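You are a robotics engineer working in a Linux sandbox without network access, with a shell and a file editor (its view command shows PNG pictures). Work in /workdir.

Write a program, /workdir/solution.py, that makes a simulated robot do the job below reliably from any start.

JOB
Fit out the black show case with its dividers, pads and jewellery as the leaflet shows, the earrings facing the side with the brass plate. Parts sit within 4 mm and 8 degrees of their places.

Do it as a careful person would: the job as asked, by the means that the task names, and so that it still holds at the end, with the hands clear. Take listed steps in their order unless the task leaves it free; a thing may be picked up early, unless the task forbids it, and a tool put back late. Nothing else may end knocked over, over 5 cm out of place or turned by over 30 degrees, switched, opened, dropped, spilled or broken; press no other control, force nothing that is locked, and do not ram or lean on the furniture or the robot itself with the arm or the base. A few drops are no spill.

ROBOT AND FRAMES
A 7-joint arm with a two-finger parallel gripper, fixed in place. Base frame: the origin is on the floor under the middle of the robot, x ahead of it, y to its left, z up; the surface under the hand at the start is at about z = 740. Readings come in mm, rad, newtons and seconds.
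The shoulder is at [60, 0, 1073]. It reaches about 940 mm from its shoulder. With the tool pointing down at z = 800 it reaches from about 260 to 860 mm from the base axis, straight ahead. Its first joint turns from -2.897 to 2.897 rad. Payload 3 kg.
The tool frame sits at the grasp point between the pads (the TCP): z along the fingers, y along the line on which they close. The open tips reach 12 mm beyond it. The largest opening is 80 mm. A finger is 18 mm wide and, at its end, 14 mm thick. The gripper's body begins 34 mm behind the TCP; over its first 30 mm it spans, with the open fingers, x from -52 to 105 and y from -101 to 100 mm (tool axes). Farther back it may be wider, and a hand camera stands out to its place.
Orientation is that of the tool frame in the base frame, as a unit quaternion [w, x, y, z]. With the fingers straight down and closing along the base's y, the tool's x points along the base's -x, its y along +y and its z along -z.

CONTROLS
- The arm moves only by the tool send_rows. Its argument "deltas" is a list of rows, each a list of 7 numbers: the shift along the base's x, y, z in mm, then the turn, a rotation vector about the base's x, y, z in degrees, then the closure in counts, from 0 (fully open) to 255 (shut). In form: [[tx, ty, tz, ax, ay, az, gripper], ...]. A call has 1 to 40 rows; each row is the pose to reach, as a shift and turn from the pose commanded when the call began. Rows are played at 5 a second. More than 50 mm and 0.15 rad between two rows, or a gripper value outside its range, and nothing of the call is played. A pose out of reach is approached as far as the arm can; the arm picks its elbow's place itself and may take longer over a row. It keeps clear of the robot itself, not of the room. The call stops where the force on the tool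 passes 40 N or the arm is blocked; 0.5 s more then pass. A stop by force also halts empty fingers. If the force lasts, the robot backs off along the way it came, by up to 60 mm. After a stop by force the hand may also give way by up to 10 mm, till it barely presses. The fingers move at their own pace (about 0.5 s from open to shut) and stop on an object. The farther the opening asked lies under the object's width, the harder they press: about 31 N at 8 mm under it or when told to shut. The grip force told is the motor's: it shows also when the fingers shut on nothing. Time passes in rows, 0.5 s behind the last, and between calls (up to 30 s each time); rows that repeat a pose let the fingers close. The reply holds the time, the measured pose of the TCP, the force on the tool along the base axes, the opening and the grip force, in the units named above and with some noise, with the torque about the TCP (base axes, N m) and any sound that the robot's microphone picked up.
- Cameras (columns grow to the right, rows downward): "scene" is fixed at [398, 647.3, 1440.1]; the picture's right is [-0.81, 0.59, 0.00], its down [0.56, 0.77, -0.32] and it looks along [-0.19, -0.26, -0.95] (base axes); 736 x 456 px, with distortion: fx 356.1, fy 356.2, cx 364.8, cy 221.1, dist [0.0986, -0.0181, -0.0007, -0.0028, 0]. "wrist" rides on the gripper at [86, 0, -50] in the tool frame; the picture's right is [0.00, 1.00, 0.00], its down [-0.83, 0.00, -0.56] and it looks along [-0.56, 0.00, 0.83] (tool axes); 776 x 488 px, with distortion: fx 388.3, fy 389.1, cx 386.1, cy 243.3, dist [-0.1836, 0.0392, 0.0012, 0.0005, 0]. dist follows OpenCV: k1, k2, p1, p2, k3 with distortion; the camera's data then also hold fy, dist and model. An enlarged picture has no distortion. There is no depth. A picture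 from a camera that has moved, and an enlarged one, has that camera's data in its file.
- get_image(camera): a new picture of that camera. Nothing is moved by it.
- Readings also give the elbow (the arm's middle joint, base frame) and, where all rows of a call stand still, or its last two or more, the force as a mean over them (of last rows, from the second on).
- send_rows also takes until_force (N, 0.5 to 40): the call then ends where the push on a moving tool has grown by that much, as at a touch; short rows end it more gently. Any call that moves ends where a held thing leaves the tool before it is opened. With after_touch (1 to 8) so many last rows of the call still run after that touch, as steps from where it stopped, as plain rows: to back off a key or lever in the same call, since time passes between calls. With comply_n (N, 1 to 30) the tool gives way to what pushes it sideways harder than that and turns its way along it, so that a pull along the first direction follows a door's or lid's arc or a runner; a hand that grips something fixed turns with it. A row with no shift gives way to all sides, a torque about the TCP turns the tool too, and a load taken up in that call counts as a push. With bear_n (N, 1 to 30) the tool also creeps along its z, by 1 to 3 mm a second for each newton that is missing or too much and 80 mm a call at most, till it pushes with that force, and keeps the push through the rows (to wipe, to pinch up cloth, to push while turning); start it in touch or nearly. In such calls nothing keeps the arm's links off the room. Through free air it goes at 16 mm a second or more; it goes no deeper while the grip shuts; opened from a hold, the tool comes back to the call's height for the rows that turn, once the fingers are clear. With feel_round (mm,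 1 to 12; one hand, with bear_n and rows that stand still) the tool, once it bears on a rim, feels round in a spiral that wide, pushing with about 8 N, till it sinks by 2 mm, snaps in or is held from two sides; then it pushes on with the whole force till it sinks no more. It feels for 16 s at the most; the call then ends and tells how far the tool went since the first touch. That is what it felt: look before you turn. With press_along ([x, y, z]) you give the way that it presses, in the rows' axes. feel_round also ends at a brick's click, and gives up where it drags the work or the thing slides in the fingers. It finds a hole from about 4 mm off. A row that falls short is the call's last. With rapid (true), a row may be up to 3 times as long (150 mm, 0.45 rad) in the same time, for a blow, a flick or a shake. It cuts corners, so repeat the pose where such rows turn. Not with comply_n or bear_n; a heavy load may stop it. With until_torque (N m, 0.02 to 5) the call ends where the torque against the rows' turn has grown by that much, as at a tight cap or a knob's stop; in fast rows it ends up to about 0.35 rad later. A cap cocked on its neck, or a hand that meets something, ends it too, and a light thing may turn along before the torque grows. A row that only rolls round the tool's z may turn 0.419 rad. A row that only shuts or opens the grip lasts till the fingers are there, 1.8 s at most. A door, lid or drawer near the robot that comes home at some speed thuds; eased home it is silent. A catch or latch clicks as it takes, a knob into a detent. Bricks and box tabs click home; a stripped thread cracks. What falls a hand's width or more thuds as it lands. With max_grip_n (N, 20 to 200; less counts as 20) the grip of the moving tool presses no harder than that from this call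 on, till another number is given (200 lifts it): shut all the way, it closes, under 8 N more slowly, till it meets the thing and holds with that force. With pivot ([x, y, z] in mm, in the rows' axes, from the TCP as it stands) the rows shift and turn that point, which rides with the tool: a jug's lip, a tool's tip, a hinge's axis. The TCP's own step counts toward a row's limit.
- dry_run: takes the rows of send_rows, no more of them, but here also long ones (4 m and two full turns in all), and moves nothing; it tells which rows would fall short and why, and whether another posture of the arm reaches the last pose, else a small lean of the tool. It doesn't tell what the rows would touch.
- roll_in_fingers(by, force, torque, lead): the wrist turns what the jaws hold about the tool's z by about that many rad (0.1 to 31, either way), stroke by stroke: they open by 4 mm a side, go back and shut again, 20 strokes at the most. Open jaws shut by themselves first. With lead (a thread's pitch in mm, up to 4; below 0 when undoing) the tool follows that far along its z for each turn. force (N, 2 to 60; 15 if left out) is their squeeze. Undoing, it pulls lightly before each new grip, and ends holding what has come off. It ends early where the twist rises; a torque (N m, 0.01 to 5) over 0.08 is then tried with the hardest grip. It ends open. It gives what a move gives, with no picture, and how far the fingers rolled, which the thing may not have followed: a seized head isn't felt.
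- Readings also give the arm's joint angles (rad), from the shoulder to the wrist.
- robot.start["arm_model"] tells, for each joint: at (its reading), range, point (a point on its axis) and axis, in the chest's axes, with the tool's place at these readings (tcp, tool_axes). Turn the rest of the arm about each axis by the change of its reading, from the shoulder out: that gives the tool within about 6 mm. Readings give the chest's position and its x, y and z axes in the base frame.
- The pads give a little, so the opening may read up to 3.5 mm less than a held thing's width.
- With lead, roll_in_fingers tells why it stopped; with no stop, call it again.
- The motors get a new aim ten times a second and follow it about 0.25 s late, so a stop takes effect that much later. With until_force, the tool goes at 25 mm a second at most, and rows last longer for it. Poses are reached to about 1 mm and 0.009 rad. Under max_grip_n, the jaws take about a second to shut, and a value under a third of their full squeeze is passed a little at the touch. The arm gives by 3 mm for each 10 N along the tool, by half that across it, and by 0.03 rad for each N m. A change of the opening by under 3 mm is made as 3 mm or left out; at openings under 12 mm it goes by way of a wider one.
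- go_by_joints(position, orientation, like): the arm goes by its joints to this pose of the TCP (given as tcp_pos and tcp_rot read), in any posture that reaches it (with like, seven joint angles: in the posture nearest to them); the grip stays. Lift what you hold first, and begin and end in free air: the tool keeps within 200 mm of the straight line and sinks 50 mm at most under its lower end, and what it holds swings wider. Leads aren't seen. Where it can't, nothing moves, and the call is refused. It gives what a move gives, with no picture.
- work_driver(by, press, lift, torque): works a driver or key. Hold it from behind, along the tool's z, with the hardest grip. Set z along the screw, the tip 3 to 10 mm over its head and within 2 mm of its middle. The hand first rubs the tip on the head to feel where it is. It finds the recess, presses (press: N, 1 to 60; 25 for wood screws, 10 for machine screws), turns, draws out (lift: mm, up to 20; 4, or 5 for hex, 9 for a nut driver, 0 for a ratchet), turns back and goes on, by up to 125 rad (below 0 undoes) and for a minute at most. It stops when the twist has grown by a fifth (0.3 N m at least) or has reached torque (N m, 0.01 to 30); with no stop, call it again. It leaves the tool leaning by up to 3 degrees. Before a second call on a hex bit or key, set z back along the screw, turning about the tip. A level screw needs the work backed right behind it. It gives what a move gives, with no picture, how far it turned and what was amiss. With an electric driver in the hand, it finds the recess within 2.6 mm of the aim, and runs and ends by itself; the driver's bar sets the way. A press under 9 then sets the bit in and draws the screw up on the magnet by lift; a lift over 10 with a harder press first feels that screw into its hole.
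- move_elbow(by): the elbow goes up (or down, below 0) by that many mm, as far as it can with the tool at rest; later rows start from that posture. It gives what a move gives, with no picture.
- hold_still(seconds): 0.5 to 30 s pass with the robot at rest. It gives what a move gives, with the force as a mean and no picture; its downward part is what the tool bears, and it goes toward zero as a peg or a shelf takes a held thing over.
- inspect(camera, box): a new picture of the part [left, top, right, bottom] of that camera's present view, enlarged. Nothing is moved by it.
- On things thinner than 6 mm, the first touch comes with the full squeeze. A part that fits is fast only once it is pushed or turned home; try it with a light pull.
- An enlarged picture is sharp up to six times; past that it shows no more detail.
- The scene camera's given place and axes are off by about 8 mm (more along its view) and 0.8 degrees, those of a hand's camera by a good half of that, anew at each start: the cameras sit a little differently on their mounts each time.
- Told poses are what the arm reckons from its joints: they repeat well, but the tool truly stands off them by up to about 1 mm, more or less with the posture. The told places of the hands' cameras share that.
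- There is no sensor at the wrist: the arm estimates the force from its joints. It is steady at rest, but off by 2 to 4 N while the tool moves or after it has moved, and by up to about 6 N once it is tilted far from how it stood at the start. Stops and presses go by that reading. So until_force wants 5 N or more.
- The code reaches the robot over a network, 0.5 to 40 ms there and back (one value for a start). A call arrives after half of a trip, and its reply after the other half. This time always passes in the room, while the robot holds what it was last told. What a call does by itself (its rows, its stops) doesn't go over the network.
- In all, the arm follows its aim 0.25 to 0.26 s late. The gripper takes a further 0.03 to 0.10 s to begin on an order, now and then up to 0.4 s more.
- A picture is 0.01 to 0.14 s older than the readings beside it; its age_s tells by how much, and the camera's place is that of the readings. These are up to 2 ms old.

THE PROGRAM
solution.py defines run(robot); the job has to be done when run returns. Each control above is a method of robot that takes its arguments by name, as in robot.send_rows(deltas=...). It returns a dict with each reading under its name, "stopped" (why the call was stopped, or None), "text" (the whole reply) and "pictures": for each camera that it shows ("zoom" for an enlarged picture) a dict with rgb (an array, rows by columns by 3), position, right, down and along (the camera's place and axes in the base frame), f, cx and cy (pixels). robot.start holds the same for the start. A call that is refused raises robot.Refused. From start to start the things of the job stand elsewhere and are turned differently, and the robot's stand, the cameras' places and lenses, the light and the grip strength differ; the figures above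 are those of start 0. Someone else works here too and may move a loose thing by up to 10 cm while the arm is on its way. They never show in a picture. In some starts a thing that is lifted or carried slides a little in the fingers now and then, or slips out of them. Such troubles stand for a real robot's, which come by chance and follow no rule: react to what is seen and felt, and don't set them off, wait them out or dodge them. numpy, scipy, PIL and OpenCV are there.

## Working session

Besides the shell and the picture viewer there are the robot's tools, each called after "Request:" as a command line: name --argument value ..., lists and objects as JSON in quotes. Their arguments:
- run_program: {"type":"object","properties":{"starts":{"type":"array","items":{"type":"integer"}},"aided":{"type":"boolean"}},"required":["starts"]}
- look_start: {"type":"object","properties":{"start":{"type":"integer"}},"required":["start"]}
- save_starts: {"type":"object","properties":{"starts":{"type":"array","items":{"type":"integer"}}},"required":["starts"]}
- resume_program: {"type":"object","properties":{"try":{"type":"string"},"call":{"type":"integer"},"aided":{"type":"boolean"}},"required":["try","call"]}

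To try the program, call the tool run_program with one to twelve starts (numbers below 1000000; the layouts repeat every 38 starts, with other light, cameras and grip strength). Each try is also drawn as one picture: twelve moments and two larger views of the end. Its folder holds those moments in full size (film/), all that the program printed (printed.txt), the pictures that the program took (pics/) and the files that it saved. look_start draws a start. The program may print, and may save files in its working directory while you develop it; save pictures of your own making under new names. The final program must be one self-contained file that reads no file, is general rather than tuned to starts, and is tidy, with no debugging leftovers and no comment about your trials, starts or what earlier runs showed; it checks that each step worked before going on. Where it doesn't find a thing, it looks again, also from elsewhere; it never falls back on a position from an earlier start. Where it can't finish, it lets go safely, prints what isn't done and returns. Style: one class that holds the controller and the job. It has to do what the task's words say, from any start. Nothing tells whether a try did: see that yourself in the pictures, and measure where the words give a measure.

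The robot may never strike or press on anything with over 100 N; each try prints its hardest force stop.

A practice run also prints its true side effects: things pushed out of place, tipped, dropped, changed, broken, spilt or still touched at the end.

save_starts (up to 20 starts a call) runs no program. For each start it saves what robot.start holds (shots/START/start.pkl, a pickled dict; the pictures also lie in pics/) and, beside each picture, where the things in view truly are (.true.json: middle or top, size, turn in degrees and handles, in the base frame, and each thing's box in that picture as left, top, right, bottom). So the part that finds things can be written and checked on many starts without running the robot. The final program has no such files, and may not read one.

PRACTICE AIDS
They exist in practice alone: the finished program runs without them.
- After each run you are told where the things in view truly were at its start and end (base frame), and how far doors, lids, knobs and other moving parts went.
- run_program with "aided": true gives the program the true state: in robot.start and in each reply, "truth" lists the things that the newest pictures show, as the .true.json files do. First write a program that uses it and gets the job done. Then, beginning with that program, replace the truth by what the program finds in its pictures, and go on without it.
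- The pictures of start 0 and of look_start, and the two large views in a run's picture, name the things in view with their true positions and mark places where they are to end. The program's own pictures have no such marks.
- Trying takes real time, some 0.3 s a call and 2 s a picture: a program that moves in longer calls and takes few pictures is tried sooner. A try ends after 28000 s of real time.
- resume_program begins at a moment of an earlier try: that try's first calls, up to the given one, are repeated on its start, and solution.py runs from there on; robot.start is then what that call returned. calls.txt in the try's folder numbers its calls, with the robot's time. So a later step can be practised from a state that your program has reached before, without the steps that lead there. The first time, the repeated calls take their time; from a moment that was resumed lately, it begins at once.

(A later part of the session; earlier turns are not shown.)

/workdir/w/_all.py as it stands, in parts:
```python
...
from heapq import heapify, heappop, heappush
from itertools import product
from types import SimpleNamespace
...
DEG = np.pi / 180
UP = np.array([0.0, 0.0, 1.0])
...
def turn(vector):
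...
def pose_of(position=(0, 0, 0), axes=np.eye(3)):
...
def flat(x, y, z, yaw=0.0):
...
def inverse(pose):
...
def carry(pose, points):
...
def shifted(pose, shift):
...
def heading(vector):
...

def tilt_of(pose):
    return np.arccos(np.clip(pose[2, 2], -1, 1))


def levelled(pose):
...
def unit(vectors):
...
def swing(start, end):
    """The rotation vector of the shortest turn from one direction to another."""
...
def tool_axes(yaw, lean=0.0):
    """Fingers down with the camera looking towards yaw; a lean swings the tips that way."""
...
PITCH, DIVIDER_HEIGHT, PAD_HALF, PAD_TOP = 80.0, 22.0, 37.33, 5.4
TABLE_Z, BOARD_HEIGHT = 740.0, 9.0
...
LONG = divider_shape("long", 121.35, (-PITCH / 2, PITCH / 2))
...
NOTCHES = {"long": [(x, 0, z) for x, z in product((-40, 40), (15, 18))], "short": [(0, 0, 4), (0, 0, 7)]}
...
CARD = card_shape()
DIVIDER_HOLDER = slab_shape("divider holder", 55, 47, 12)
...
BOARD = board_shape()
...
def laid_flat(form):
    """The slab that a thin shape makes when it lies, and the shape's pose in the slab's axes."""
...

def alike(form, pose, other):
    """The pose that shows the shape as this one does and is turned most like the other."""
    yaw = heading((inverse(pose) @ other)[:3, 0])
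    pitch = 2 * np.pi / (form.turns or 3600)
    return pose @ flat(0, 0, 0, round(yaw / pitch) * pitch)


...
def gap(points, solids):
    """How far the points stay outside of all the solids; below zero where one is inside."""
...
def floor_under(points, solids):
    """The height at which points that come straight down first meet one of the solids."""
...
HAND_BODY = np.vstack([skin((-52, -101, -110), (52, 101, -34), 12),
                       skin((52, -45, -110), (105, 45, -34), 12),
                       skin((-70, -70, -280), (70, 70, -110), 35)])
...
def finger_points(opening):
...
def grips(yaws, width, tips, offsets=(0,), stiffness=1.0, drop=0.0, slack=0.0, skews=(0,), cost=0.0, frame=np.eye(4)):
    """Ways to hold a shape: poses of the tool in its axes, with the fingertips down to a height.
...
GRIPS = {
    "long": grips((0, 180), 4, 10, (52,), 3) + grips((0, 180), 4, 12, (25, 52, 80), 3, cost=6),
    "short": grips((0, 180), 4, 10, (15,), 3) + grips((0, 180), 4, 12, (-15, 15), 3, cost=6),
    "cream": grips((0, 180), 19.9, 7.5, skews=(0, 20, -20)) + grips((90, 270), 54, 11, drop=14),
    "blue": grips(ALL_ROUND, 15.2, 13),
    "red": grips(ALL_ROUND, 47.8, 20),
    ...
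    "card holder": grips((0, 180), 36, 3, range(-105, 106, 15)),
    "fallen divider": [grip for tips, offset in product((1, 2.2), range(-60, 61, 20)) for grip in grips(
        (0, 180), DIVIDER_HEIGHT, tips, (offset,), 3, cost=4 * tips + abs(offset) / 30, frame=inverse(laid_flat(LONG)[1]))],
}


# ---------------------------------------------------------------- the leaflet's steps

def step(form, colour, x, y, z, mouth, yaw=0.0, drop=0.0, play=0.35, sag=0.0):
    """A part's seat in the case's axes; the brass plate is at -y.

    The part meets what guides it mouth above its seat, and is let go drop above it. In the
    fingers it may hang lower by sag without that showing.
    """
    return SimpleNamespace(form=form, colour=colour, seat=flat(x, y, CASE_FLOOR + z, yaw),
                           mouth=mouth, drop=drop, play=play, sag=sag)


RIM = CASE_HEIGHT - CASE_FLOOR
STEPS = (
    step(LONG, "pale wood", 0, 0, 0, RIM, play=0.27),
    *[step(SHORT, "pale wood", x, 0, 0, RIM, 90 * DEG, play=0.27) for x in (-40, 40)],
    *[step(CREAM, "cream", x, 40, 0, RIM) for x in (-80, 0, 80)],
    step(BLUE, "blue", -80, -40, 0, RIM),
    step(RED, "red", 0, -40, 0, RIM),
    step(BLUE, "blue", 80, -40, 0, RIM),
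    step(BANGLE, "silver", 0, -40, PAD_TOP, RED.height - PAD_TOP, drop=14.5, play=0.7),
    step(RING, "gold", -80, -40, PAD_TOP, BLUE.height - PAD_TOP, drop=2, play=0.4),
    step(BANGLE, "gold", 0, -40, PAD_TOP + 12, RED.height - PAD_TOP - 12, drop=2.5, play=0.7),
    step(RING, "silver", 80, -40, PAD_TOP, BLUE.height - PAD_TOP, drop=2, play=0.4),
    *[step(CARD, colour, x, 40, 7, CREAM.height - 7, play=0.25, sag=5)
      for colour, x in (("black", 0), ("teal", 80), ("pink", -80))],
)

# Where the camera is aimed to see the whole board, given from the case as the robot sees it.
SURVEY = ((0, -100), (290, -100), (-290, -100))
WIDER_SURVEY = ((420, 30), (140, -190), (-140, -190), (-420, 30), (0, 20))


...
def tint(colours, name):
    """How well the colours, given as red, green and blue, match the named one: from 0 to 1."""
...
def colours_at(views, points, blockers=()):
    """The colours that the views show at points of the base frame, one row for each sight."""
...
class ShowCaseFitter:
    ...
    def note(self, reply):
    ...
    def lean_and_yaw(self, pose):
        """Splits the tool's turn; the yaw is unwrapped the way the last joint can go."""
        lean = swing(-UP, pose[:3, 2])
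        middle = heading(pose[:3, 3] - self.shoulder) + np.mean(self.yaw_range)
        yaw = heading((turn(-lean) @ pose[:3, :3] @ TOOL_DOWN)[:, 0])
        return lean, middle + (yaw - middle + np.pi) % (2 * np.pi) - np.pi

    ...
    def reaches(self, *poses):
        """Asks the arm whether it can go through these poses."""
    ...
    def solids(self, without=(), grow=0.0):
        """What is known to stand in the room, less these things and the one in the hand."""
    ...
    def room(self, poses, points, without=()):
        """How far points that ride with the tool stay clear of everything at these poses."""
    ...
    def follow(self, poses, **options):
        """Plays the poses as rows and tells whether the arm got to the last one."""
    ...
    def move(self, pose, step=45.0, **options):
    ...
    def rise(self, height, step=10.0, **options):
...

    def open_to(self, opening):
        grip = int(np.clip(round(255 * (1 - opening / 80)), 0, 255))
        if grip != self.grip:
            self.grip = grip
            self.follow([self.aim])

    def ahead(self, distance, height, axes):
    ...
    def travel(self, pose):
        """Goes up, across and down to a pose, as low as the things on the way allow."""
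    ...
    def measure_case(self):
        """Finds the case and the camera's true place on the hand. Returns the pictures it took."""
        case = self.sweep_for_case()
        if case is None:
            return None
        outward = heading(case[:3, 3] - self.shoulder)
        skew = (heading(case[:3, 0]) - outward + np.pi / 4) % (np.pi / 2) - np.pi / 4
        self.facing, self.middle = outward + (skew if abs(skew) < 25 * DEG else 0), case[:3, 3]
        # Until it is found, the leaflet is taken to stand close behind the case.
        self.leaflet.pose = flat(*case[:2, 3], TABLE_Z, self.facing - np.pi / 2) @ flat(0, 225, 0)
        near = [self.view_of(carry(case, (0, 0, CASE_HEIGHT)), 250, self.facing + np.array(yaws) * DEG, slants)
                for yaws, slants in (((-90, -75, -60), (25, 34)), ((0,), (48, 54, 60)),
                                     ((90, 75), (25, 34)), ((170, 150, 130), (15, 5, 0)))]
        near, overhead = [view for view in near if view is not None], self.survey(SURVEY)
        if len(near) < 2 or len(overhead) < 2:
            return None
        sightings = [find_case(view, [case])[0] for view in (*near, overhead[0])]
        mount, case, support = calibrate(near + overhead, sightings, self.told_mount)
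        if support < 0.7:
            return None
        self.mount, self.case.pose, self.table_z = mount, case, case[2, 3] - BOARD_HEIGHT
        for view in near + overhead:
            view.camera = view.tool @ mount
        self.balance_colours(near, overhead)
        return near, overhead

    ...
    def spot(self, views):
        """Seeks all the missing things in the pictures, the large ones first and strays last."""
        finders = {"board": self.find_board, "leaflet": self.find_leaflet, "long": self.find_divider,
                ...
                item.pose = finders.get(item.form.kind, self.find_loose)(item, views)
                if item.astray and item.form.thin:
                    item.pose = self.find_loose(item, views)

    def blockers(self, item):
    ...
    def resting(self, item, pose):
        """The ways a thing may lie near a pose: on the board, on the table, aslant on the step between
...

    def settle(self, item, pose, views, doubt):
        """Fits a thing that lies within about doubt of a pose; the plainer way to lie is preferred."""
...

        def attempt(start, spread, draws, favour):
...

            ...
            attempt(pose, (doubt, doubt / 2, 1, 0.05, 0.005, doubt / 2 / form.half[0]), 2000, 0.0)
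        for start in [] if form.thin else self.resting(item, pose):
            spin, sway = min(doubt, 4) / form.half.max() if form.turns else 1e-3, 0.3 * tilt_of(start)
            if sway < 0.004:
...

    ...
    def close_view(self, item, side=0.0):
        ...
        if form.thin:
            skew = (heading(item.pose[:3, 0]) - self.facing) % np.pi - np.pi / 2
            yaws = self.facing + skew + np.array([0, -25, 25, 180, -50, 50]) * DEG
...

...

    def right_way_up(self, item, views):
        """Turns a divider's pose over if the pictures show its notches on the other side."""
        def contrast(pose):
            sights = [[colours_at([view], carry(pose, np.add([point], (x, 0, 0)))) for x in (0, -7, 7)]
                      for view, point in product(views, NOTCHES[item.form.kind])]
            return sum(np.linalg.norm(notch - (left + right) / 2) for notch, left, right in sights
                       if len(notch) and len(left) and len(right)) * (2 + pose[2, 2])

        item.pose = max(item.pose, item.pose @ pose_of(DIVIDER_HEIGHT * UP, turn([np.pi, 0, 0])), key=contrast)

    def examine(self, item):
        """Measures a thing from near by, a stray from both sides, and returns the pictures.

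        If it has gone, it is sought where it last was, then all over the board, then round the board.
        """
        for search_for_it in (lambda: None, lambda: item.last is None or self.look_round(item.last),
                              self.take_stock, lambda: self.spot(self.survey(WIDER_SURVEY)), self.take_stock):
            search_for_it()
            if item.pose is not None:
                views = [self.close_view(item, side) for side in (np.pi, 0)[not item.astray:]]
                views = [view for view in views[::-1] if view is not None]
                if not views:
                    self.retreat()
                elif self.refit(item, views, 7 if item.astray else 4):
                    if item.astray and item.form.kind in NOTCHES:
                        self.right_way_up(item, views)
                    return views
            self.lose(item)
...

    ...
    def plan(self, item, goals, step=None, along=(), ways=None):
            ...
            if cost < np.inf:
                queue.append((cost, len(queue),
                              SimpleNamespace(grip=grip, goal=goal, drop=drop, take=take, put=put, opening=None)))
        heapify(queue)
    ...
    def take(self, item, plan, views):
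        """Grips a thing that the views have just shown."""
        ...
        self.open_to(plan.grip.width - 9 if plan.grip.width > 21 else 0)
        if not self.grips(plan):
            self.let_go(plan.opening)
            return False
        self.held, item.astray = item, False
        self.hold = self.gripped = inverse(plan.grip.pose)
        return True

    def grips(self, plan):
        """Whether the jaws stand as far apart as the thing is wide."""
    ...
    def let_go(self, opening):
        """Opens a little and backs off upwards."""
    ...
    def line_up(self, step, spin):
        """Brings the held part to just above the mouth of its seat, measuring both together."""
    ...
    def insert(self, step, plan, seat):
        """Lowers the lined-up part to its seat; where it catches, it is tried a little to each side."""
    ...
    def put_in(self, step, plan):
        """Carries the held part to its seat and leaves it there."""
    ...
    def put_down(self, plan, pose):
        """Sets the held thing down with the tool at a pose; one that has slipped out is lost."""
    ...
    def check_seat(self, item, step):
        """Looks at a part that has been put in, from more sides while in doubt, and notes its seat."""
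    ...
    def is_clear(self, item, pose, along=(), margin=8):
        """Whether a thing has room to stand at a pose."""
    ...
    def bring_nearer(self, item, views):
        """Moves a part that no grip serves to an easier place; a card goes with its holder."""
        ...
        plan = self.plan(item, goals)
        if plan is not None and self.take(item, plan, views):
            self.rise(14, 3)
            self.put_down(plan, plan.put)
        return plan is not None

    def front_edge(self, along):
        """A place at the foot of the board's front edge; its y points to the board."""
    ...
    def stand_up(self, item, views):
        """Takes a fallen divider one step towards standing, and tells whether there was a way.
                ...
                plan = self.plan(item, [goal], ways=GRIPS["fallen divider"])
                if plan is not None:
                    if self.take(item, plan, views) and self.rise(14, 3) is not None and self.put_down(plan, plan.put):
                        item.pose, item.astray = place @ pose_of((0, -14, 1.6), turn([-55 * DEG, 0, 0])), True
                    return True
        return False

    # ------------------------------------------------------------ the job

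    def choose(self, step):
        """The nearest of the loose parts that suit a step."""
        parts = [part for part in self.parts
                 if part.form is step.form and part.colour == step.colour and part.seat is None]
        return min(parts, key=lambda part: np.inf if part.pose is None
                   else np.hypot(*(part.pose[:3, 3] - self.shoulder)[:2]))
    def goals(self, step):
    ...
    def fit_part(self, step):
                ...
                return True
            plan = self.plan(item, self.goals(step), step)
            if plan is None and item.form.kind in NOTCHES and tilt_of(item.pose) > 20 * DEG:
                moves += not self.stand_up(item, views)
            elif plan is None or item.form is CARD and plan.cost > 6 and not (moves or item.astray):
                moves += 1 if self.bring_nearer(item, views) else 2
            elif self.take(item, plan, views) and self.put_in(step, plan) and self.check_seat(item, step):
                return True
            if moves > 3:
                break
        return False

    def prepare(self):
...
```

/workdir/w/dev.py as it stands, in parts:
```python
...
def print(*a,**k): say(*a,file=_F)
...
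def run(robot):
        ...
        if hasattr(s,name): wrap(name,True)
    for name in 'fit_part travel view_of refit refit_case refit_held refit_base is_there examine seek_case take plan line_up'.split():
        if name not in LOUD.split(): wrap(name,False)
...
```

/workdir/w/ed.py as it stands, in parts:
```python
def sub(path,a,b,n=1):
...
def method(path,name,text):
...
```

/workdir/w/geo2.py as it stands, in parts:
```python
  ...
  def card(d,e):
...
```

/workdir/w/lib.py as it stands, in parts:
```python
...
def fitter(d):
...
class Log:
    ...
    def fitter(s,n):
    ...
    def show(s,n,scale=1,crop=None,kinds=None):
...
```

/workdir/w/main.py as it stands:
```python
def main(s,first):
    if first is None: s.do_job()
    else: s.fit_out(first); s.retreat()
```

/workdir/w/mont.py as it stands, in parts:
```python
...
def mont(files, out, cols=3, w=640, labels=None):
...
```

View /workdir/w/m.png

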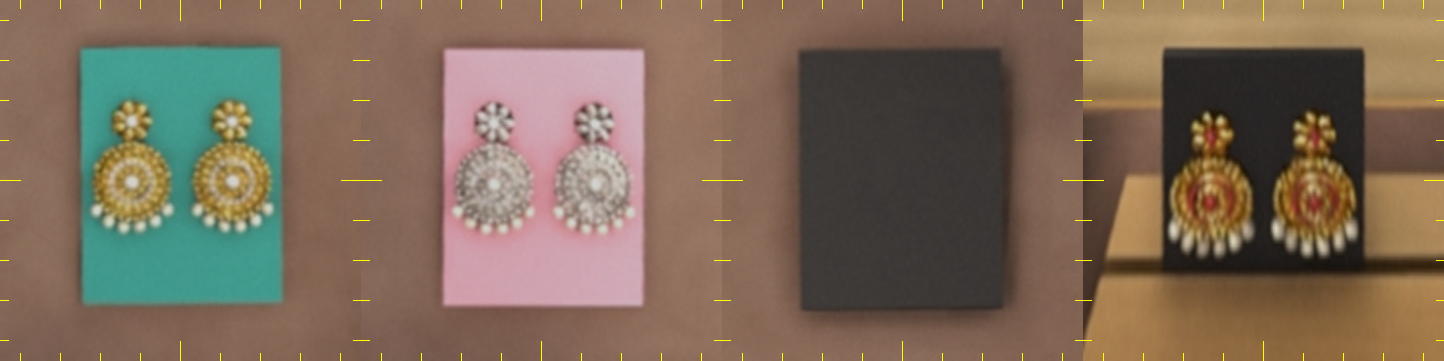

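```bash
cd /workdir; rm -rf /tmp/src_029; cp -r src /tmp/src_029; cat > /tmp/e1.py <<'EOF'
import sys; sys.path.insert(0,'/workdir/w')
from ed import *
# ---- geometry
sub('a','''def tilt_of(pose):''','''def wrapped(angle, period=2 * np.pi):
    return (angle + period / 2) % period - period / 2


def tilt_of(pose):''')
sub('a','''    "long": grips((0, 180), 4, 10, (52,), 3) + grips((0, 180), 4, 12, (25, 52, 80), 3, cost=6),
    "short": grips((0, 180), 4, 10, (15,), 3) + grips((0, 180), 4, 12, (-15, 15), 3, cost=6),
''','''    "long": grips((0, 180), 4, 10, (52,), 3) + grips((0, 180), 4, 12, (25, 52, 80, 102), 3, cost=6),
    "short": grips((0, 180), 4, 10, (15,), 3) + grips((0, 180), 4, 12, (-15, 15, 40, 62), 3, cost=6),
''')
sub('a','''    "fallen divider": [grip for tips, offset in product((1, 2.2), range(-60, 61, 20)) for grip in grips(
        (0, 180), DIVIDER_HEIGHT, tips, (offset,), 3, cost=4 * tips + abs(offset) / 30, frame=inverse(laid_flat(LONG)[1]))],
}
''','''    "fallen divider": [grip for tips, offset in product((1, 2.2), range(-60, 61, 20))
                       for grip in grips((0, 180), DIVIDER_HEIGHT, tips, (offset,), 3,
                                         cost=4 * tips + abs(offset) / 30, frame=inverse(laid_flat(LONG)[1]))],
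    "earrings": grips((0, 180), 32, 1.8, stiffness=3, frame=inverse(laid_flat(CARD)[1]) @ flat(0, 3.5, 0)),
}


def steering(start, goal, axis):
    """Level poses that turn on the spot, run straight along their x or y axis and turn again."""
    shift = (goal - start)[:3, 3] * (1, 1, 0)
    first = wrapped(heading(shift) - heading(start[:3, axis]), np.pi)
    last = wrapped(heading(goal[:3, 0]) - heading(start[:3, 0]) - first)
    keys = np.array([(0, 0), (0, first), (1, first), (1, first + last)])
    paces = np.array([np.linalg.norm(shift) / 10, 1 / 0.1])
    return [start] + [shifted(start @ flat(0, 0, 0, yaw), k * shift) for a, b in zip(keys, keys[1:])
                      for k, yaw in np.linspace(a, b, int(np.abs(b - a) @ paces) + 2)[1:]]


def scooping(card, side):
    """Poses of the open hand in which one jaw goes under the top end of a lying card and tips it up.

    Also returns the card's pose at the end; side tells which jaw it is.
    """
    out = unit(card[:3, 2] * (1, 1, 0))
    hinge, foot = np.cross(UP, out), carry(card, (0, 0, CARD.height)) - UP - CARD.height * out

    def tool(angle, slid, depth=4.5):
        tilt = np.interp(angle, (0, 0.07, 0.2, 0.5, SCOOPED), np.array([28, 43, 50, 50, 24]) * DEG)
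        axes = turn(hinge * tilt) @ tool_axes(heading(out) + side * np.pi / 2)
        edge = foot - slid * out + turn(-hinge * angle) @ out * CARD.height
        return pose_of(edge + axes @ (0, side * 39.5, depth - 12), axes)

    angles = np.r_[np.linspace(0, 0.07, 5), np.linspace(0.07, 0.3, 6)[1:], np.linspace(0.3, SCOOPED, 12)[1:]]
    path = [tool(0, slid) for slid in (-7, -4, -1, 2)] + [tool(a, 4 + 14 * min(a / 0.3, 1)) for a in angles]
    risen = pose_of(foot - 18 * out, turn(hinge * (np.pi / 2 - SCOOPED)) @ levelled(card)[:3, :3])
    return path + [tool(SCOOPED, 18, depth) for depth in (7.5, 10.5)], risen
''')
sub('a','''LEANS = ''','''SCOOPED = 66 * DEG
LEANS = ''')
sub('c','middle + (yaw - middle + np.pi) % (2 * np.pi) - np.pi','middle + wrapped(yaw - middle)')
sub('d','(heading(case[:3, 0]) - outward + np.pi / 4) % (np.pi / 2) - np.pi / 4','wrapped(heading(case[:3, 0]) - outward, np.pi / 2)')
sub('d','(heading(item.pose[:3, 0]) - self.facing) % np.pi - np.pi / 2','wrapped(heading(item.pose[:3, 1 if tilt_of(item.pose) < 45 * DEG else 2]) - self.facing, np.pi)')
sub('d','wrapped(heading(item.pose[:3, 1 if tilt_of(item.pose) < 45 * DEG else 2]) - self.facing, np.pi)','wrapped(heading(item.pose[:3, 0]) + np.pi / 2 - self.facing, np.pi)')
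# ---- finding
sub('d','''        for start in [] if form.thin else self.resting(item, pose):
''','''        if form.thin and abs(pose[2, 1]) > 0.9:
            attempt(self.lying(item, pose), (doubt, 1.5 if form is CARD else 0.5, doubt, 0.004, 0.08, 0.004), 3000, 0.03)
        for start in [] if form.thin else self.resting(item, pose):
''')
sub('d','''    def settle(self''','''    def lying(self, item, pose):
        """The pose near this one in which a divider or card lies flat on what is under its middle."""
        form, side = item.form, np.sign(pose[2, 1])
        axes, middle = turn(swing(pose[:3, 1], side * UP)) @ pose[:3, :3], carry(pose, form.middle)
        core = carry(pose, form.middle + 0.5 * (form.edges[:, :3] - form.middle))
        floor = max(self.table_z, floor_under(core, self.solids([item])))
        earrings = 3 * (form is CARD and side > 0)
        return pose_of((*middle[:2], floor + earrings + form.half[1]) - axes @ form.middle, axes)

    def settle(self''')
method('d','right_way_up','''
    def right_way_up(self, item, views):
        """Turns a divider's pose over if the pictures show its notches on the other side."""
        def contrast(pose):
            sights = [[colours_at([view], carry(pose, np.add([point], (x, 0, 0)))) for x in (0, -7, 7)]
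                      for view, point in product(views, NOTCHES[item.form.kind])]
            return sum(np.linalg.norm(notch - (left + right) / 2) for notch, left, right in sights
                       if len(notch) and len(left) and len(right)) * (2 + pose[2, 2])

        item.pose = max(item.pose, item.pose @ upended(item.form), key=contrast)

    def right_way_round(self, item, views):
        """Turns a card's pose the way its earrings show; one on its face has toppled towards the robot."""
        def likelihood(pose):
            score = (pose[2, 2] > 0.7) - 0.05 * pose[:3, 2] @ self.board.pose[:3, 1]
            for view in views:
                front = -np.sign(carry(inverse(pose), view.camera[:3, 3])[1])
                marks = [(x, -2.5 * front, z) for x, z in product((-12.5, 12.5), (29, 33, 46, 48))]
                colours = colours_at([view], carry(pose, marks), self.blockers(item))
                score += front * (0.7 - tint(colours, item.colour)).sum() / len(marks)
            return score

        item.pose = max((pose @ flat(0, 0, 0, yaw) for pose in (item.pose, item.pose @ upended(CARD))
                         for yaw in (0, np.pi)), key=likelihood)
''')
sub('a','''def alike(form''','''def upended(form):
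    return pose_of(form.height * UP, turn([np.pi, 0, 0]))


def alike(form''')
sub('d','for side in (np.pi, 0)[not item.astray:]]','for side in (135 * DEG, 0)[not item.astray:]]')
sub('d','''                    if item.astray and item.form.kind in NOTCHES:
                        self.right_way_up(item, views)
''','''                    if item.astray and item.form.thin:
                        (self.right_way_round if item.form is CARD else self.right_way_up)(item, views)
''')
# ---- job
sub('e','''        if not self.grips(plan):
            self.let_go(plan.opening)
            return False
        self.held, item.astray = item, False
        self.hold = self.gripped = inverse(plan.grip.pose)
        return True
''','''        return self.got_hold(item, plan)

    def got_hold(self, item, plan):
        """Notes the thing as held if the shut jaws have it, and backs off if not."""
        if not self.grips(plan):
            self.let_go(plan.opening)
            return False
        self.held, item.astray = item, False
        self.hold = self.gripped = inverse(plan.grip.pose)
        return True
''')
sub('e','''                    if self.take(item, plan, views) and self.rise(14, 3) is not None and self.put_down(plan, plan.put):
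                        item.pose, item.astray = place @ pose_of((0, -14, 1.6), turn([-55 * DEG, 0, 0])), True
                    return True
        return False
''','''                    if self.relocate(item, plan, views):
                        item.pose = place @ pose_of((0, -14, 1.6), turn([-55 * DEG, 0, 0]))
                    return True
        return False

    def touch_down(self, pose):
        """Feels for the floor under the fingertips; returns how much higher than the pose they just clear it."""
        if not self.travel(shifted(pose, 25 * UP)):
            return None
        if self.move(shifted(pose, -3 * UP), 1.5, until_force=5):
            return 0.0
        self.note(self.robot.hold_still(seconds=0.5))
        height = self.tool[2, 3] - pose[2, 3] + 0.5
        self.dev("touch", height)
        if height < 4:
            return height
        self.rise(45)
        return None

    def herd(self, item, start, goal, axis, span):
        """Steers a thing over its floor with the fingers round or behind it, and tells whether there was room.

        The hand goes from the level pose start to goal, its jaws a little more than span apart along that axis.
        """
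        course, fingers = steering(start, goal, axis), finger_points(span + 2.5)
        body = carry(item.pose, item.form.edges[:, :3])
        body[:, 2] = top = body[:, 2].max()
        others = self.solids([item, self.board])
        if self.room(course[::2], carry(inverse(start), body), [item, self.board]) < min(gap(body, others), 2) - 1:
            return False
        wide = span + 12 if span else 0
        for grip in sorted(grips((90 * axis - 90, 90 * axis + 90), span, 0), key=lambda grip: grip.cost)[:10]:
            path = [pose @ grip.pose for pose in course]
            tips = np.vstack([carry(pose, fingers[fingers[:, 2] == 12]) for pose in path[::2]])
            floor = floor_under(tips, self.solids([item], 1.0))
            path = [shifted(pose, (max(floor, self.table_z + 1) - start[2, 3]) * UP) for pose in path]
            if (floor < top - 1 and all(map(self.in_reach, path)) and self.room(path[::2], HAND_BODY, [item]) > 5
                    and self.room(path[::2], fingers, [item]) > 0.5
                    and self.room([path[0], shifted(path[0], 20 * UP)], finger_points(wide), [item]) > 0.5):
                self.open_to(wide)
                height = self.touch_down(path[0])
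                if height is not None:
                    self.move(shifted(path[0], height * UP))
                    self.open_to(span + 2.5 if span else 0)
                    self.follow([shifted(pose, height * UP) for pose in path], until_force=8)
                    item.pose = shifted(self.aim @ inverse(path[0]) @ item.pose, -height * UP)
                    self.let_go(wide)
                return True
        return False

    def push_clear(self, item):
        """Pushes a divider that is too close to something along its length, away from the case."""
        lie = flat(*carry(item.pose, item.form.middle), heading(item.pose[:3, 0]))
        lies = sorted((lie, lie @ flat(0, 0, 0, np.pi)), key=lambda pose: pose[:3, 0] @ (self.case.pose - lie)[:3, 3])
        starts = [pose @ flat(-item.form.half[0] - 19, 0, 0) for pose in lies]
        return any(self.herd(item, start, start @ flat(way, 0, 0), 0, 0) for start, way in product(starts, (90, 60, 35)))

    def plan_scoop(self, item, pose, step):
        """A plan to scoop up a card that lies at a pose, if its top end stands out over a ledge."""
        plans, former = [], item.pose
        for side in (1, -1) if item.form is CARD and abs(pose[2, 1]) > 0.97 else ():
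            path, item.pose = scooping(pose, side)
            if (self.room(path, finger_points(79), [item]) > -1.5 and self.room(path, HAND_BODY, [item]) > 1.5
                    and self.reaches(shifted(path[0], 25 * UP), *path[::3])):
                grip = max(GRIPS["card"], key=lambda grip: np.sum((item.pose @ grip.pose * path[-1])[:3, :3]))
                plan = self.plan(item, self.goals(step), step, ways=[grip])
                if plan is not None:
                    plan.path = path
                    plans.append(plan)
        item.pose = former
        return min(plans, key=lambda plan: plan.cost, default=None)

    def scoop(self, item, plan):
        """Tips a lying card up with one jaw and then shuts the other onto it."""
        self.open_to(79)
        height = self.touch_down(plan.path[0])
        if height is None:
            return False
        self.follow([shifted(pose, height * UP) for pose in plan.path[:1] + plan.path])
        down = -np.sign(self.aim[2, 1]) * self.aim[:3, 1]
        for opening in range(70, 0, -9):
            self.open_to(opening if opening > 12 else 0, 4.5 * down)
        return self.got_hold(item, plan)

    def bring_to_ledge(self, item, views, step):
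        """Takes a fallen card one step towards a ledge where it can be scooped up, and tells whether there was a way.

        A card would buckle if it were squeezed edge to edge. So one that lies face up is carried by its
        earrings onto the divider holder, and one that lies face down is steered to the board's front edge.
        """
        within = laid_flat(CARD)[1]
        if item.pose[2, 1] < 0 and self.examine(self.divider_holder):
            ledges = [self.divider_holder.pose @ flat(0, 0, DIVIDER_HOLDER.height, k * np.pi / 2)
                      @ flat(0, DIVIDER_HOLDER.half[1 - k % 2] - 16, 0) @ within for k in range(4)]
            plan = self.plan(item, [pose for pose in ledges if self.plan_scoop(item, pose, step)], ways=GRIPS["earrings"])
            if plan is not None:
                self.relocate(item, plan, views)
                return True
        lie = flat(*carry(item.pose, CARD.middle), heading(item.pose[:3, 2]) - np.pi / 2)
        edges = [self.front_edge(along) @ flat(0, 16, BOARD_HEIGHT + 3, np.pi) for along in (330, 380, 280, -330)]
        ledges = (edge for edge in edges if item.pose[2, 1] > 0
                  and self.plan_scoop(item, edge @ within @ flat(0, 0, 0, np.pi), step))
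        nearby = [lie @ flat(0, 0, 0, yaw * DEG) @ flat(way, 0, 0)
                  for way, yaw in product((90, -90, 140, -140), (25, -25, 45, -45, 90, 0))]
        clear = (pose for pose in nearby if np.all(np.abs(carry(inverse(self.board.pose), pose[:3, 3])[:2]) < BOARD.half - 30)
                 and self.is_clear(item, shifted(pose @ within, (self.table_z + BOARD_HEIGHT - pose[2, 3]) * UP), margin=22))
        return any(self.herd(item, lie @ flat(0, offset, 0), goal @ flat(0, offset, 0), axis, span)
                   for goal in chain(ledges, clear) for offset, axis, span in ((0, 1, 64), (0, 0, 50), (18, 0, 50)))
''')
sub('a','from itertools import product','from itertools import chain, product')
sub('e','''        if plan is not None and self.take(item, plan, views):
            self.rise(14, 3)
            self.put_down(plan, plan.put)
        return plan is not None
''','''        if plan is not None:
            self.relocate(item, plan, views)
        return plan is not None

    def relocate(self, item, plan, views):
        """Carries a thing to a place outside the case."""
        astray = item.astray
        if not self.take(item, plan, views):
            return False
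        self.rise(14, 3)
        item.astray = astray
        return self.put_down(plan, plan.put)
''')
sub('c','''    def open_to(self, opening):
        grip = int(np.clip(round(255 * (1 - opening / 80)), 0, 255))
        if grip != self.grip:
            self.grip = grip
            self.follow([self.aim])
''','''    def open_to(self, opening, shift=0.0):
        grip = int(np.clip(round(255 * (1 - opening / 80)), 0, 255))
        if grip != self.grip:
            self.grip = grip
            self.follow([shifted(self.aim, shift)])
''')
sub('e','''            plan = self.plan(item, self.goals(step), step)
            if plan is None and item.form.kind in NOTCHES and tilt_of(item.pose) > 20 * DEG:
                moves += not self.stand_up(item, views)
            elif plan is None or item.form is CARD and plan.cost > 6 and not (moves or item.astray):
                moves += 1 if self.bring_nearer(item, views) else 2
            elif self.take(item, plan, views) and self.put_in(step, plan) and self.check_seat(item, step):
                return True
            if moves > 3:
                break
        return False
''','''            plan = self.plan(item, self.goals(step), step) or self.plan_scoop(item, item.pose, step)
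            if plan is None or item.form is CARD and plan.cost > 6 and not (moves or item.astray):
                moves += self.make_accessible(item, views, step)
            elif ((self.scoop(item, plan) if plan.path else self.take(item, plan, views))
                  and self.put_in(step, plan) and self.check_seat(item, step)):
                return True
            if moves > 3:
                break
        return False
''')
sub('e','''    # ------------------------------------------------------------ the job
''','''    def make_accessible(self, item, views, step):
        """Does something about a part that no grip serves, and returns how much of the patience that used up."""
        fallen = item.form.thin and tilt_of(item.pose) > 20 * DEG
        if fallen and item.form is CARD:
            return not self.bring_to_ledge(item, views, step)
        if self.stand_up(item, views) if fallen else self.bring_nearer(item, views):
            return not fallen
        return 0.5 if item.form.kind in NOTCHES and item.astray and self.push_clear(item) else 1.5

    # ------------------------------------------------------------ the job
''')
sub('e','''                queue.append((cost, len(queue),
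                              SimpleNamespace(grip=grip, goal=goal, drop=drop, take=take, put=put, opening=None)))''','''                queue.append((cost, len(queue), SimpleNamespace(grip=grip, goal=goal, drop=drop, take=take, put=put,
                                                                opening=None, path=None)))''')
EOF
python /tmp/e1.py && cat > w/t31.py <<'EOF'
import sys,time; sys.path.insert(0,'/workdir/w')
from lib import *
for run in ('022_start251','022_start236','022_start254','022_start256','022_start257','022_start259','022_start261','022_start262','022_start263','022_start264','022_start265'):
    L=Log(run); n=[i for i,r in enumerate(L.d['views']) if r['call']>L.d['steps'][13][0]][0]; f=L.fitter(n)
    it=[p for p in f.parts if p.name=='black card'][0]; st=STEPS[13]; w=laid_flat(CARD)[1]; t0=time.time()
    r=[f.plan_scoop(it,f.front_edge(a)@flat(0,16,12,np.pi)@w@flat(0,0,0,np.pi),st) for a in (330,380,280,-330)]
    q=[f.plan_scoop(it,f.divider_holder.pose@flat(0,0,12,k*np.pi/2)@flat(0,DIVIDER_HOLDER.half[1-k%2]-16,0)@w,st) for k in range(4)]
    print(run,[x and round(float(x.cost),1) for x in r],[x and round(float(x.cost),1) for x in q],round(time.time()-t0,1))
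EOF
OMP_NUM_THREADS=1 python w/t31.py
```

```text
022_start251 [2.8, 2.8, 2.8, 2.5] [3.1, 2.6, None, 2.9] 3.1
022_start236 [2.8, 2.9, 2.8, 2.5] [None, 2.6, None, 2.9] 2.7
022_start254 [2.8, 2.8, 2.8, 2.5] [3.1, 2.6, None, 2.9] 2.9
022_start256 [2.8, 2.9, 2.8, 2.5] [3.1, 2.6, None, 2.8] 2.9
022_start257 [2.8, 2.8, 2.7, 2.5] [3.1, 2.6, None, 2.9] 2.9
022_start259 [2.8, 2.8, 2.7, 2.5] [None, 2.6, None, 3.0] 2.8
022_start261 [2.8, 2.8, 2.8, 2.5] [3.1, 2.6, None, 2.9] 2.8
022_start262 [2.8, 2.8, 2.8, 2.6] [3.0, 2.6, None, 2.8] 2.8
022_start263 [2.9, 2.9, 2.8, 2.5] [3.0, 2.6, None, 2.8] 3.0
022_start264 [2.8, 2.8, 2.8, 2.5] [3.1, 2.6, None, 2.9] 3.0
022_start265 [2.8, 2.8, 2.8, 2.5] [3.1, 2.6, None, 2.9] 3.1
```

```bash
cd /workdir; sed -i 's/^SEED=None; DROP_ROWS=.*/SEED=1; DROP_ROWS=(9,14); LAST=16; REPEAT=2; STOP=False/; s/^KINDS=.*/KINDS={"card":1}/' w/main_d.py; python w/build.py --resume 022_start251 13 --main w/main_d.py --loud "take scoop bring_to_ledge relocate put_in check_seat push_clear stand_up bring_nearer"; sed -i "s/for name in 'fit_part travel view_of refit refit_case refit_held refit_base is_there examine seek_case take plan line_up'/for name in 'fit_part travel view_of refit refit_case refit_held refit_base is_there examine seek_case take line_up'/" w/dev.py; python w/build.py --resume 022_start251 13 --main w/main_d.py --loud "take scoop bring_to_ledge relocate put_in check_seat push_clear stand_up bring_nearer"
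```

```text
resume 022_start251 call 389
resume 022_start251 call 389
```

Request:
resume_program --try "022_start251" --call 389 --aided true

```text
start 251: the program ran to its end; ended at 1190 s after 611 calls; force stops 0; side effects: none; picture: runs/030_start251/film.png
truly, at the start (base frame, mm): black show case middle [527.0, 406.0, 764.0], turned -45.0 degrees; long divider middle [429.0, 306.0, 765.0], turned -45.0 degrees; short divider middle [404.0, 282.0, 765.0], turned -45.0 degrees; short divider middle [379.0, 257.0, 765.0], turned -45.0 degrees; cream slotted pad middle [445.0, 596.0, 758.0], turned -41.0 degrees; pink earring card middle [818.0, 180.0, 785.0], turned -45.0 degrees; cream slotted pad middle [340.0, 656.0, 758.0], turned -45.0 degrees; black earring card middle [698.0, 300.0, 785.0], turned -45.0 degrees; cream slotted pad middle [346.0, 480.0, 758.0], turned 135.0 degrees; teal earring card middle [758.0, 240.0, 785.0], turned -45.0 degrees; blue finger pad middle [283.0, 560.0, 770.0], turned -73.0 degrees; gold band ring middle [225.0, 452.0, 753.0], turned 173.0 degrees; narrow gold bangle middle [145.0, 547.0, 755.0], turned -171.0 degrees; blue finger pad middle [623.0, 218.0, 770.0], turned -45.0 degrees; silver band ring middle [736.0, 168.0, 753.0], turned 96.0 degrees; narrow silver bangle middle [509.0, 87.0, 754.0], turned -101.0 degrees
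truly, at the end (base frame, mm): black show case middle [527.0, 406.0, 764.0], turned -45.0 degrees; long divider middle [527.0, 406.0, 766.0], turned -45.0 degrees; short divider middle [555.0, 378.0, 766.0], turned -135.0 degrees; short divider middle [499.0, 434.0, 766.0], turned -135.0 degrees; cream slotted pad middle [555.0, 435.0, 764.0], turned -45.0 degrees; pink earring card middle [714.0, 216.0, 752.0], turned -44.0 degrees; cream slotted pad middle [612.0, 378.0, 764.0], turned 135.0 degrees; black earring card middle [621.0, 277.0, 752.0], turned -50.0 degrees; cream slotted pad middle [498.0, 491.0, 764.0], turned 135.0 degrees; teal earring card middle [580.0, 350.0, 779.0], turned -45.0 degrees; blue finger pad middle [442.0, 434.0, 776.0], turned -45.0 degrees; gold band ring middle [443.0, 434.0, 764.0], turned 157.0 degrees; narrow gold bangle middle [498.0, 378.0, 778.0], turned 159.0 degrees; blue finger pad middle [556.0, 320.0, 776.0], turned -45.0 degrees; silver band ring middle [556.0, 319.0, 764.0], turned 95.0 degrees; narrow silver bangle middle [498.0, 377.0, 766.0], turned -88.0 degrees
FAILED card black
FAILED card teal
FAILED card pink
seated 13 real 630
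```

```bash
cd /workdir; cat > w/b.sh <<'EOF'
#!/bin/bash
grep -v -E "^      (held|miss|insert|pad|elbow)|touch F|   travel .*False|line_up.*None|put_in.*True" $1/dev.txt | sed -E 's/( [a-z]{3,4}:[0-9.]+)+//g; s/plan\(c([0-9.]+)[^)]*\)/c\1/; s/ +/ /g' | cut -c1-170
EOF
chmod +x w/b.sh; w/b.sh runs/030_start251
```

```text
== step 13 card/black call 389 t 546 real 0
 take black card c0.4 -> True open 1.0 v1
DROP black card row 7 at [554.1 433.6 880.5] call 402
 put_in card/black c0.4 -> False v1
 STRAY black card found [558.47 392.92 781.05] tilt 85 board [31. 78. 42.] truth ([559.0, 393.0, 781.0], -52.0, 86, [775.0, 786.0])
 bring_to_ledge black card card/black -> True v6
 STRAY black card found [583.67 336.53 784.09] tilt 73 board [89. 56. 45.] truth ([584.0, 336.0, 785.0], -75.0, 72, [767.0, 803.0])
 bring_to_ledge black card card/black -> True v8
 refit black card 7 -> False v10
 STRAY black card found [589.44 337.85 779.02] tilt 107 board [92. 61. 40.] truth ([590.0, 338.0, 779.0], -61.0, 108, [764.0, 793.0])
 touch 0.771
 bring_to_ledge black card card/black -> True v15
 refit black card 7 -> False v17
 retreat P(328.7 268.3 1038.4 y-135.23 t180.0) P(328.5 268.6 1038.9 y-134.99 t180.0) [0.768,-0.482,0.017,2.64]
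 STRAY black card found [620.44 276.55 751.87] tilt 90 board [157. 39. 13.] truth ([621.0, 277.0, 752.0], -50.0, 90, [749.0, 754.0])
 bring_to_ledge black card card/black -> False v22
 STRAY black card found [620.26 276.6 751.9 ] tilt 90 board [157. 39. 13.] truth ([621.0, 277.0, 752.0], -50.0, 90, [749.0, 754.0])
 bring_to_ledge black card card/black -> False v24
 STRAY black card found [620.28 276.51 752.19] tilt 90 board [157. 39. 14.] truth ([621.0, 277.0, 752.0], -50.0, 90, [749.0, 754.0])
 bring_to_ledge black card card/black -> False v26
 STRAY black card found [620.31 276.75 752.04] tilt 90 board [157. 40. 13.] truth ([621.0, 277.0, 752.0], -50.0, 90, [749.0, 754.0])
 bring_to_ledge black card card/black -> False v28
 fit_part card/black -> False v28
FAILED card black
== step 14 card/teal call 630 t 873 real 313
 take teal card c0.5 -> True open 1.0 v30
DROP teal card row 8 at [611.1 377.6 880.9] call 643
 put_in card/teal c0.5 -> False v30
 STRAY teal card found [579.84 349.56 779.67] tilt 109 board [77. 63. 41.] truth ([580.0, 350.0, 779.0], -45.0, 110, [766.0, 793.0])
 bring_to_ledge teal card card/teal -> False v35
 STRAY teal card found [579.6 349.56 779.2 ] tilt 109 board [77. 62. 40.] truth ([580.0, 350.0, 779.0], -45.0, 110, [766.0, 793.0])
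 bring_to_ledge teal card card/teal -> False v37
 STRAY teal card found [579.72 349.43 779.25] tilt 109 board [77. 62. 41.] truth ([580.0, 350.0, 779.0], -45.0, 110, [766.0, 793.0])
 bring_to_ledge teal card card/teal -> False v39
 STRAY teal card found [579.63 349.72 779.74] tilt 109 board [77. 62. 41.] truth ([580.0, 350.0, 779.0], -45.0, 110, [766.0, 793.0])
 bring_to_ledge teal card card/teal -> False v41
 fit_part card/teal -> False v41
FAILED card teal
== step 15 card/pink call 750 t 979 real 413
 take pink card c0.9 -> True open 1.0 v43
DROP pink card row 5 at [697.2 302.1 874.5] call 762
 put_in card/pink c0.9 -> False v43
 STRAY pink card found [723.26 224.95 756.67] tilt 104 board [266. 76. 18.] truth ([724.0, 226.0, 757.0], -45.0, 105, [746.0, 768.0])
 bring_to_ledge pink card card/pink -> True v49
 refit pink card 7 -> False v51
 view_of [659,162,759] 330 -> None v51
 STRAY pink card found [714.72 216.71 752.03] tilt 90 board [266. 64. 13.] truth ([715.0, 217.0, 752.0], -45.0, 90, [749.0, 754.0])
 bring_to_ledge pink card card/pink -> False v55
 STRAY pink card found [714.58 216.46 752.07] tilt 90 board [266. 63. 13.] truth ([715.0, 217.0, 752.0], -45.0, 90, [749.0, 754.0])
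 bring_to_ledge pink card card/pink -> False v57
 STRAY pink card found [714.75 216.54 751.99] tilt 90 board [266. 64. 13.] truth ([715.0, 217.0, 752.0], -45.0, 90, [749.0, 754.0])
 bring_to_ledge pink card card/pink -> False v59
 STRAY pink card found [714.7 216.58 752.21] tilt 90 board [266. 64. 14.] truth ([715.0, 217.0, 752.0], -45.0, 90, [749.0, 754.0])
 take pink card c3.8 -> False open 38.7 v63
 relocate pink card c3.8 -> False v63
 bring_to_ledge pink card card/pink -> True v63
 STRAY pink card found [713.72 215.87 752.14] tilt 90 board [266. 62. 13.] truth ([714.0, 216.0, 752.0], -44.0, 90, [749.0, 754.0])
 bring_to_ledge pink card card/pink -> False v65
 fit_part card/pink -> False v65
FAILED card pink
end t 1190 real 630
```

```bash
cd /workdir; cat > w/t32.py <<'EOF'
import sys,time; sys.path.insert(0,'/workdir/w')
from lib import *
def setup(run,n,name):
    L=Log(run); f=L.fitter(n); it=[p for p in f.parts if p.name==name and p.astray][0]; f.opening=20
    return L,f,it
if __name__=='__main__':
  for n,name in ((23,'black card'),(36,'teal card'),(56,'pink card')):
    L,f,it=setup('030_start251',n,name); B=inverse(f.board.pose)
    print(name,carry(B,carry(it.pose,CARD.middle)),'y',it.pose[:3,1]@f.board.pose[:3,:3],'z',it.pose[:3,2]@f.board.pose[:3,:3])
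    def herd(item,start,goal,axis,span):
        course, fingers = steering(start, goal, axis), finger_points(span + 2.5)
        body = carry(item.pose, item.form.edges[:, :3]); body[:, 2] = top = body[:, 2].max()
        o='  goal %s axis %d sweep %.1f'%(carry(B,goal[:3,3]).round(),axis,f.room(course[::2], carry(inverse(start), body), [item, f.board]))
        for grip in sorted(grips((90 * axis - 90, 90 * axis + 90), span, 0), key=lambda grip: grip.cost)[:2]:
            path = [pose @ grip.pose for pose in course]
            tips = np.vstack([carry(pose, fingers[fingers[:, 2] == 12]) for pose in path[::2]])
            floor = floor_under(tips, f.solids([item], 1.0))
            path = [shifted(pose, (max(floor, f.table_z + 1) - start[2, 3]) * UP) for pose in path]
            o+=' | floor %.0f reach %d body %.0f fing %.1f wide %.1f'%(floor-top,all(map(f.in_reach,path)),f.room(path[::2], HAND_BODY, [item]),f.room(path[::2], fingers, [item]),f.room([path[0], shifted(path[0], 20 * UP)], finger_points(span+12), [item]))
        herd.n+=1
        if herd.n<4 or 12<herd.n<22: print(o)
        return False
    herd.n=0; f.herd=herd; f.examine=lambda x:[1]; f.relocate=lambda *a:print('  pinch')
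    f.bring_to_ledge(it,None,STEPS[13]); print(herd.n)
  mont([L.show(n,1) for n in (22,35,55,61)],'w/m.png',2,700)
EOF
OMP_NUM_THREADS=1 python w/t32.py
```

```text
black card [157.12  39.47  13.18] y [-0. -0.  1.] z [-0.09 -1.   -0.  ]
  goal [ 330. -154.   12.] axis 1 sweep -5.1 | floor 26 reach 1 body 10 fing 1.0 wide 15.1 | floor 26 reach 1 body 30 fing 1.0 wide 15.1
  goal [ 330. -154.   12.] axis 0 sweep -5.1 | floor 26 reach 1 body 25 fing 1.0 wide 1.0 | floor 26 reach 0 body 10 fing 1.0 wide 1.0
  goal [ 330. -172.   12.] axis 0 sweep -1.3 | floor 26 reach 1 body 30 fing 1.0 wide 1.0 | floor 26 reach 0 body 14 fing 1.0 wide 1.0
  goal [235.  -6.  13.] axis 1 sweep -5.1 | floor 26 reach 1 body 10 fing 1.0 wide 15.1 | floor 26 reach 1 body 10 fing 1.0 wide 15.1
  goal [235.  -6.  13.] axis 0 sweep -5.1 | floor 26 reach 1 body 25 fing 1.0 wide 1.0 | floor 26 reach 1 body 10 fing 1.0 wide 1.0
  goal [226. -22.  13.] axis 0 sweep -1.3 | floor 26 reach 1 body 30 fing 1.0 wide 1.0 | floor 26 reach 1 body 14 fing 1.0 wide 1.0
  goal [215. -30.  13.] axis 1 sweep -5.1 | floor 26 reach 1 body 10 fing 1.0 wide 15.1 | floor 26 reach 0 body 27 fing 1.0 wide 15.1
  goal [215. -30.  13.] axis 0 sweep -5.1 | floor 26 reach 1 body 25 fing 1.0 wide 1.0 | floor 26 reach 1 body 10 fing 1.0 wide 1.0
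  goal [201. -41.  13.] axis 0 sweep -1.3 | floor 26 reach 1 body 30 fing 1.0 wide 1.0 | floor 26 reach 1 body 15 fing 1.0 wide 1.0
  goal [247.  31.  13.] axis 1 sweep -5.1 | floor 26 reach 1 body 9 fing 1.0 wide 15.1 | floor 26 reach 0 body 9 fing 1.0 wide 15.1
  goal [247.  31.  13.] axis 0 sweep 1.1 | floor 26 reach 1 body 25 fing 1.0 wide 1.0 | floor 26 reach 1 body 10 fing 1.0 wide 1.0
  goal [245.  13.  13.] axis 0 sweep 1.1 | floor 26 reach 1 body 30 fing 1.0 wide 1.0 | floor 26 reach 1 body 9 fing 1.0 wide 1.0
33
teal card [76.81 62.52 40.94] y [ 0.01 -0.33  0.94] z [-0.   -0.94 -0.33]
  goal [ 330. -154.   12.] axis 1 sweep -4.0 | floor 5 reach 1 body 47 fing 1.0 wide 1.0 | floor 5 reach 1 body 47 fing 1.0 wide 1.0
  goal [ 330. -154.   12.] axis 0 sweep -4.0 | floor -13 reach 1 body 30 fing 1.0 wide 1.0 | floor -13 reach 0 body 30 fing 1.0 wide 1.0
  goal [ 330. -172.   12.] axis 0 sweep -4.0 | floor 5 reach 1 body 47 fing 1.0 wide 9.3 | floor 5 reach 0 body 47 fing 1.0 wide 9.3
12
pink card [266.13  63.67  13.36] y [0. 0. 1.] z [ 0. -1.  0.]
  goal [ 330. -154.   12.] axis 1 sweep -3.1 | floor 10 reach 1 body 47 fing 1.0 wide 1.0 | floor 10 reach 1 body 31 fing 1.0 wide 1.0
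  goal [ 330. -154.   12.] axis 0 sweep -5.1 | floor 10 reach 1 body 31 fing 1.0 wide 15.4 | floor 10 reach 0 body 31 fing 1.0 wide 15.4
  goal [ 330. -172.   12.] axis 0 sweep -4.6 | floor -4 reach 1 body 24 fing 1.0 wide 1.0 | floor -4 reach 0 body 25 fing 1.0 wide 1.0
  goal [267. -26.  13.] axis 1 sweep 0.9 | floor 10 reach 0 body 31 fing 1.0 wide 1.0 | floor 10 reach 1 body 31 fing 1.0 wide 1.0
  goal [267. -26.  13.] axis 0 sweep -5.1 | floor 10 reach 0 body 31 fing 1.0 wide 15.5 | floor 10 reach 0 body 31 fing 1.0 wide 15.5
  goal [285. -26.  13.] axis 0 sweep -4.6 | floor -4 reach 1 body 24 fing 1.0 wide 1.0 | floor -4 reach 0 body 25 fing 1.0 wide 1.0
  goal [348.  26.  13.] axis 1 sweep -5.1 | floor 10 reach 1 body 31 fing 1.0 wide 1.0 | floor 10 reach 1 body 31 fing 1.0 wide 1.0
  goal [348.  26.  13.] axis 0 sweep -5.1 | floor -4 reach 1 body 25 fing 1.0 wide 1.0 | floor -4 reach 0 body 25 fing 1.0 wide 1.0
  goal [340.  10.  13.] axis 0 sweep -4.5 | floor -4 reach 1 body 25 fing 1.0 wide 1.0 | floor -4 reach 0 body 25 fing 1.0 wide 1.0
  goal [330.   0.  13.] axis 1 sweep -5.1 | floor 10 reach 1 body 31 fing 1.0 wide 1.0 | floor 10 reach 1 body 31 fing 1.0 wide 1.0
  goal [330.   0.  13.] axis 0 sweep -5.1 | floor 10 reach 1 body 31 fing 1.0 wide 15.4 | floor 10 reach 0 body 31 fing 1.0 wide 15.4
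  goal [317. -12.  13.] axis 0 sweep -4.6 | floor -4 reach 1 body 25 fing 1.0 wide 1.0 | floor -4 reach 0 body 25 fing 1.0 wide 1.0
27
```

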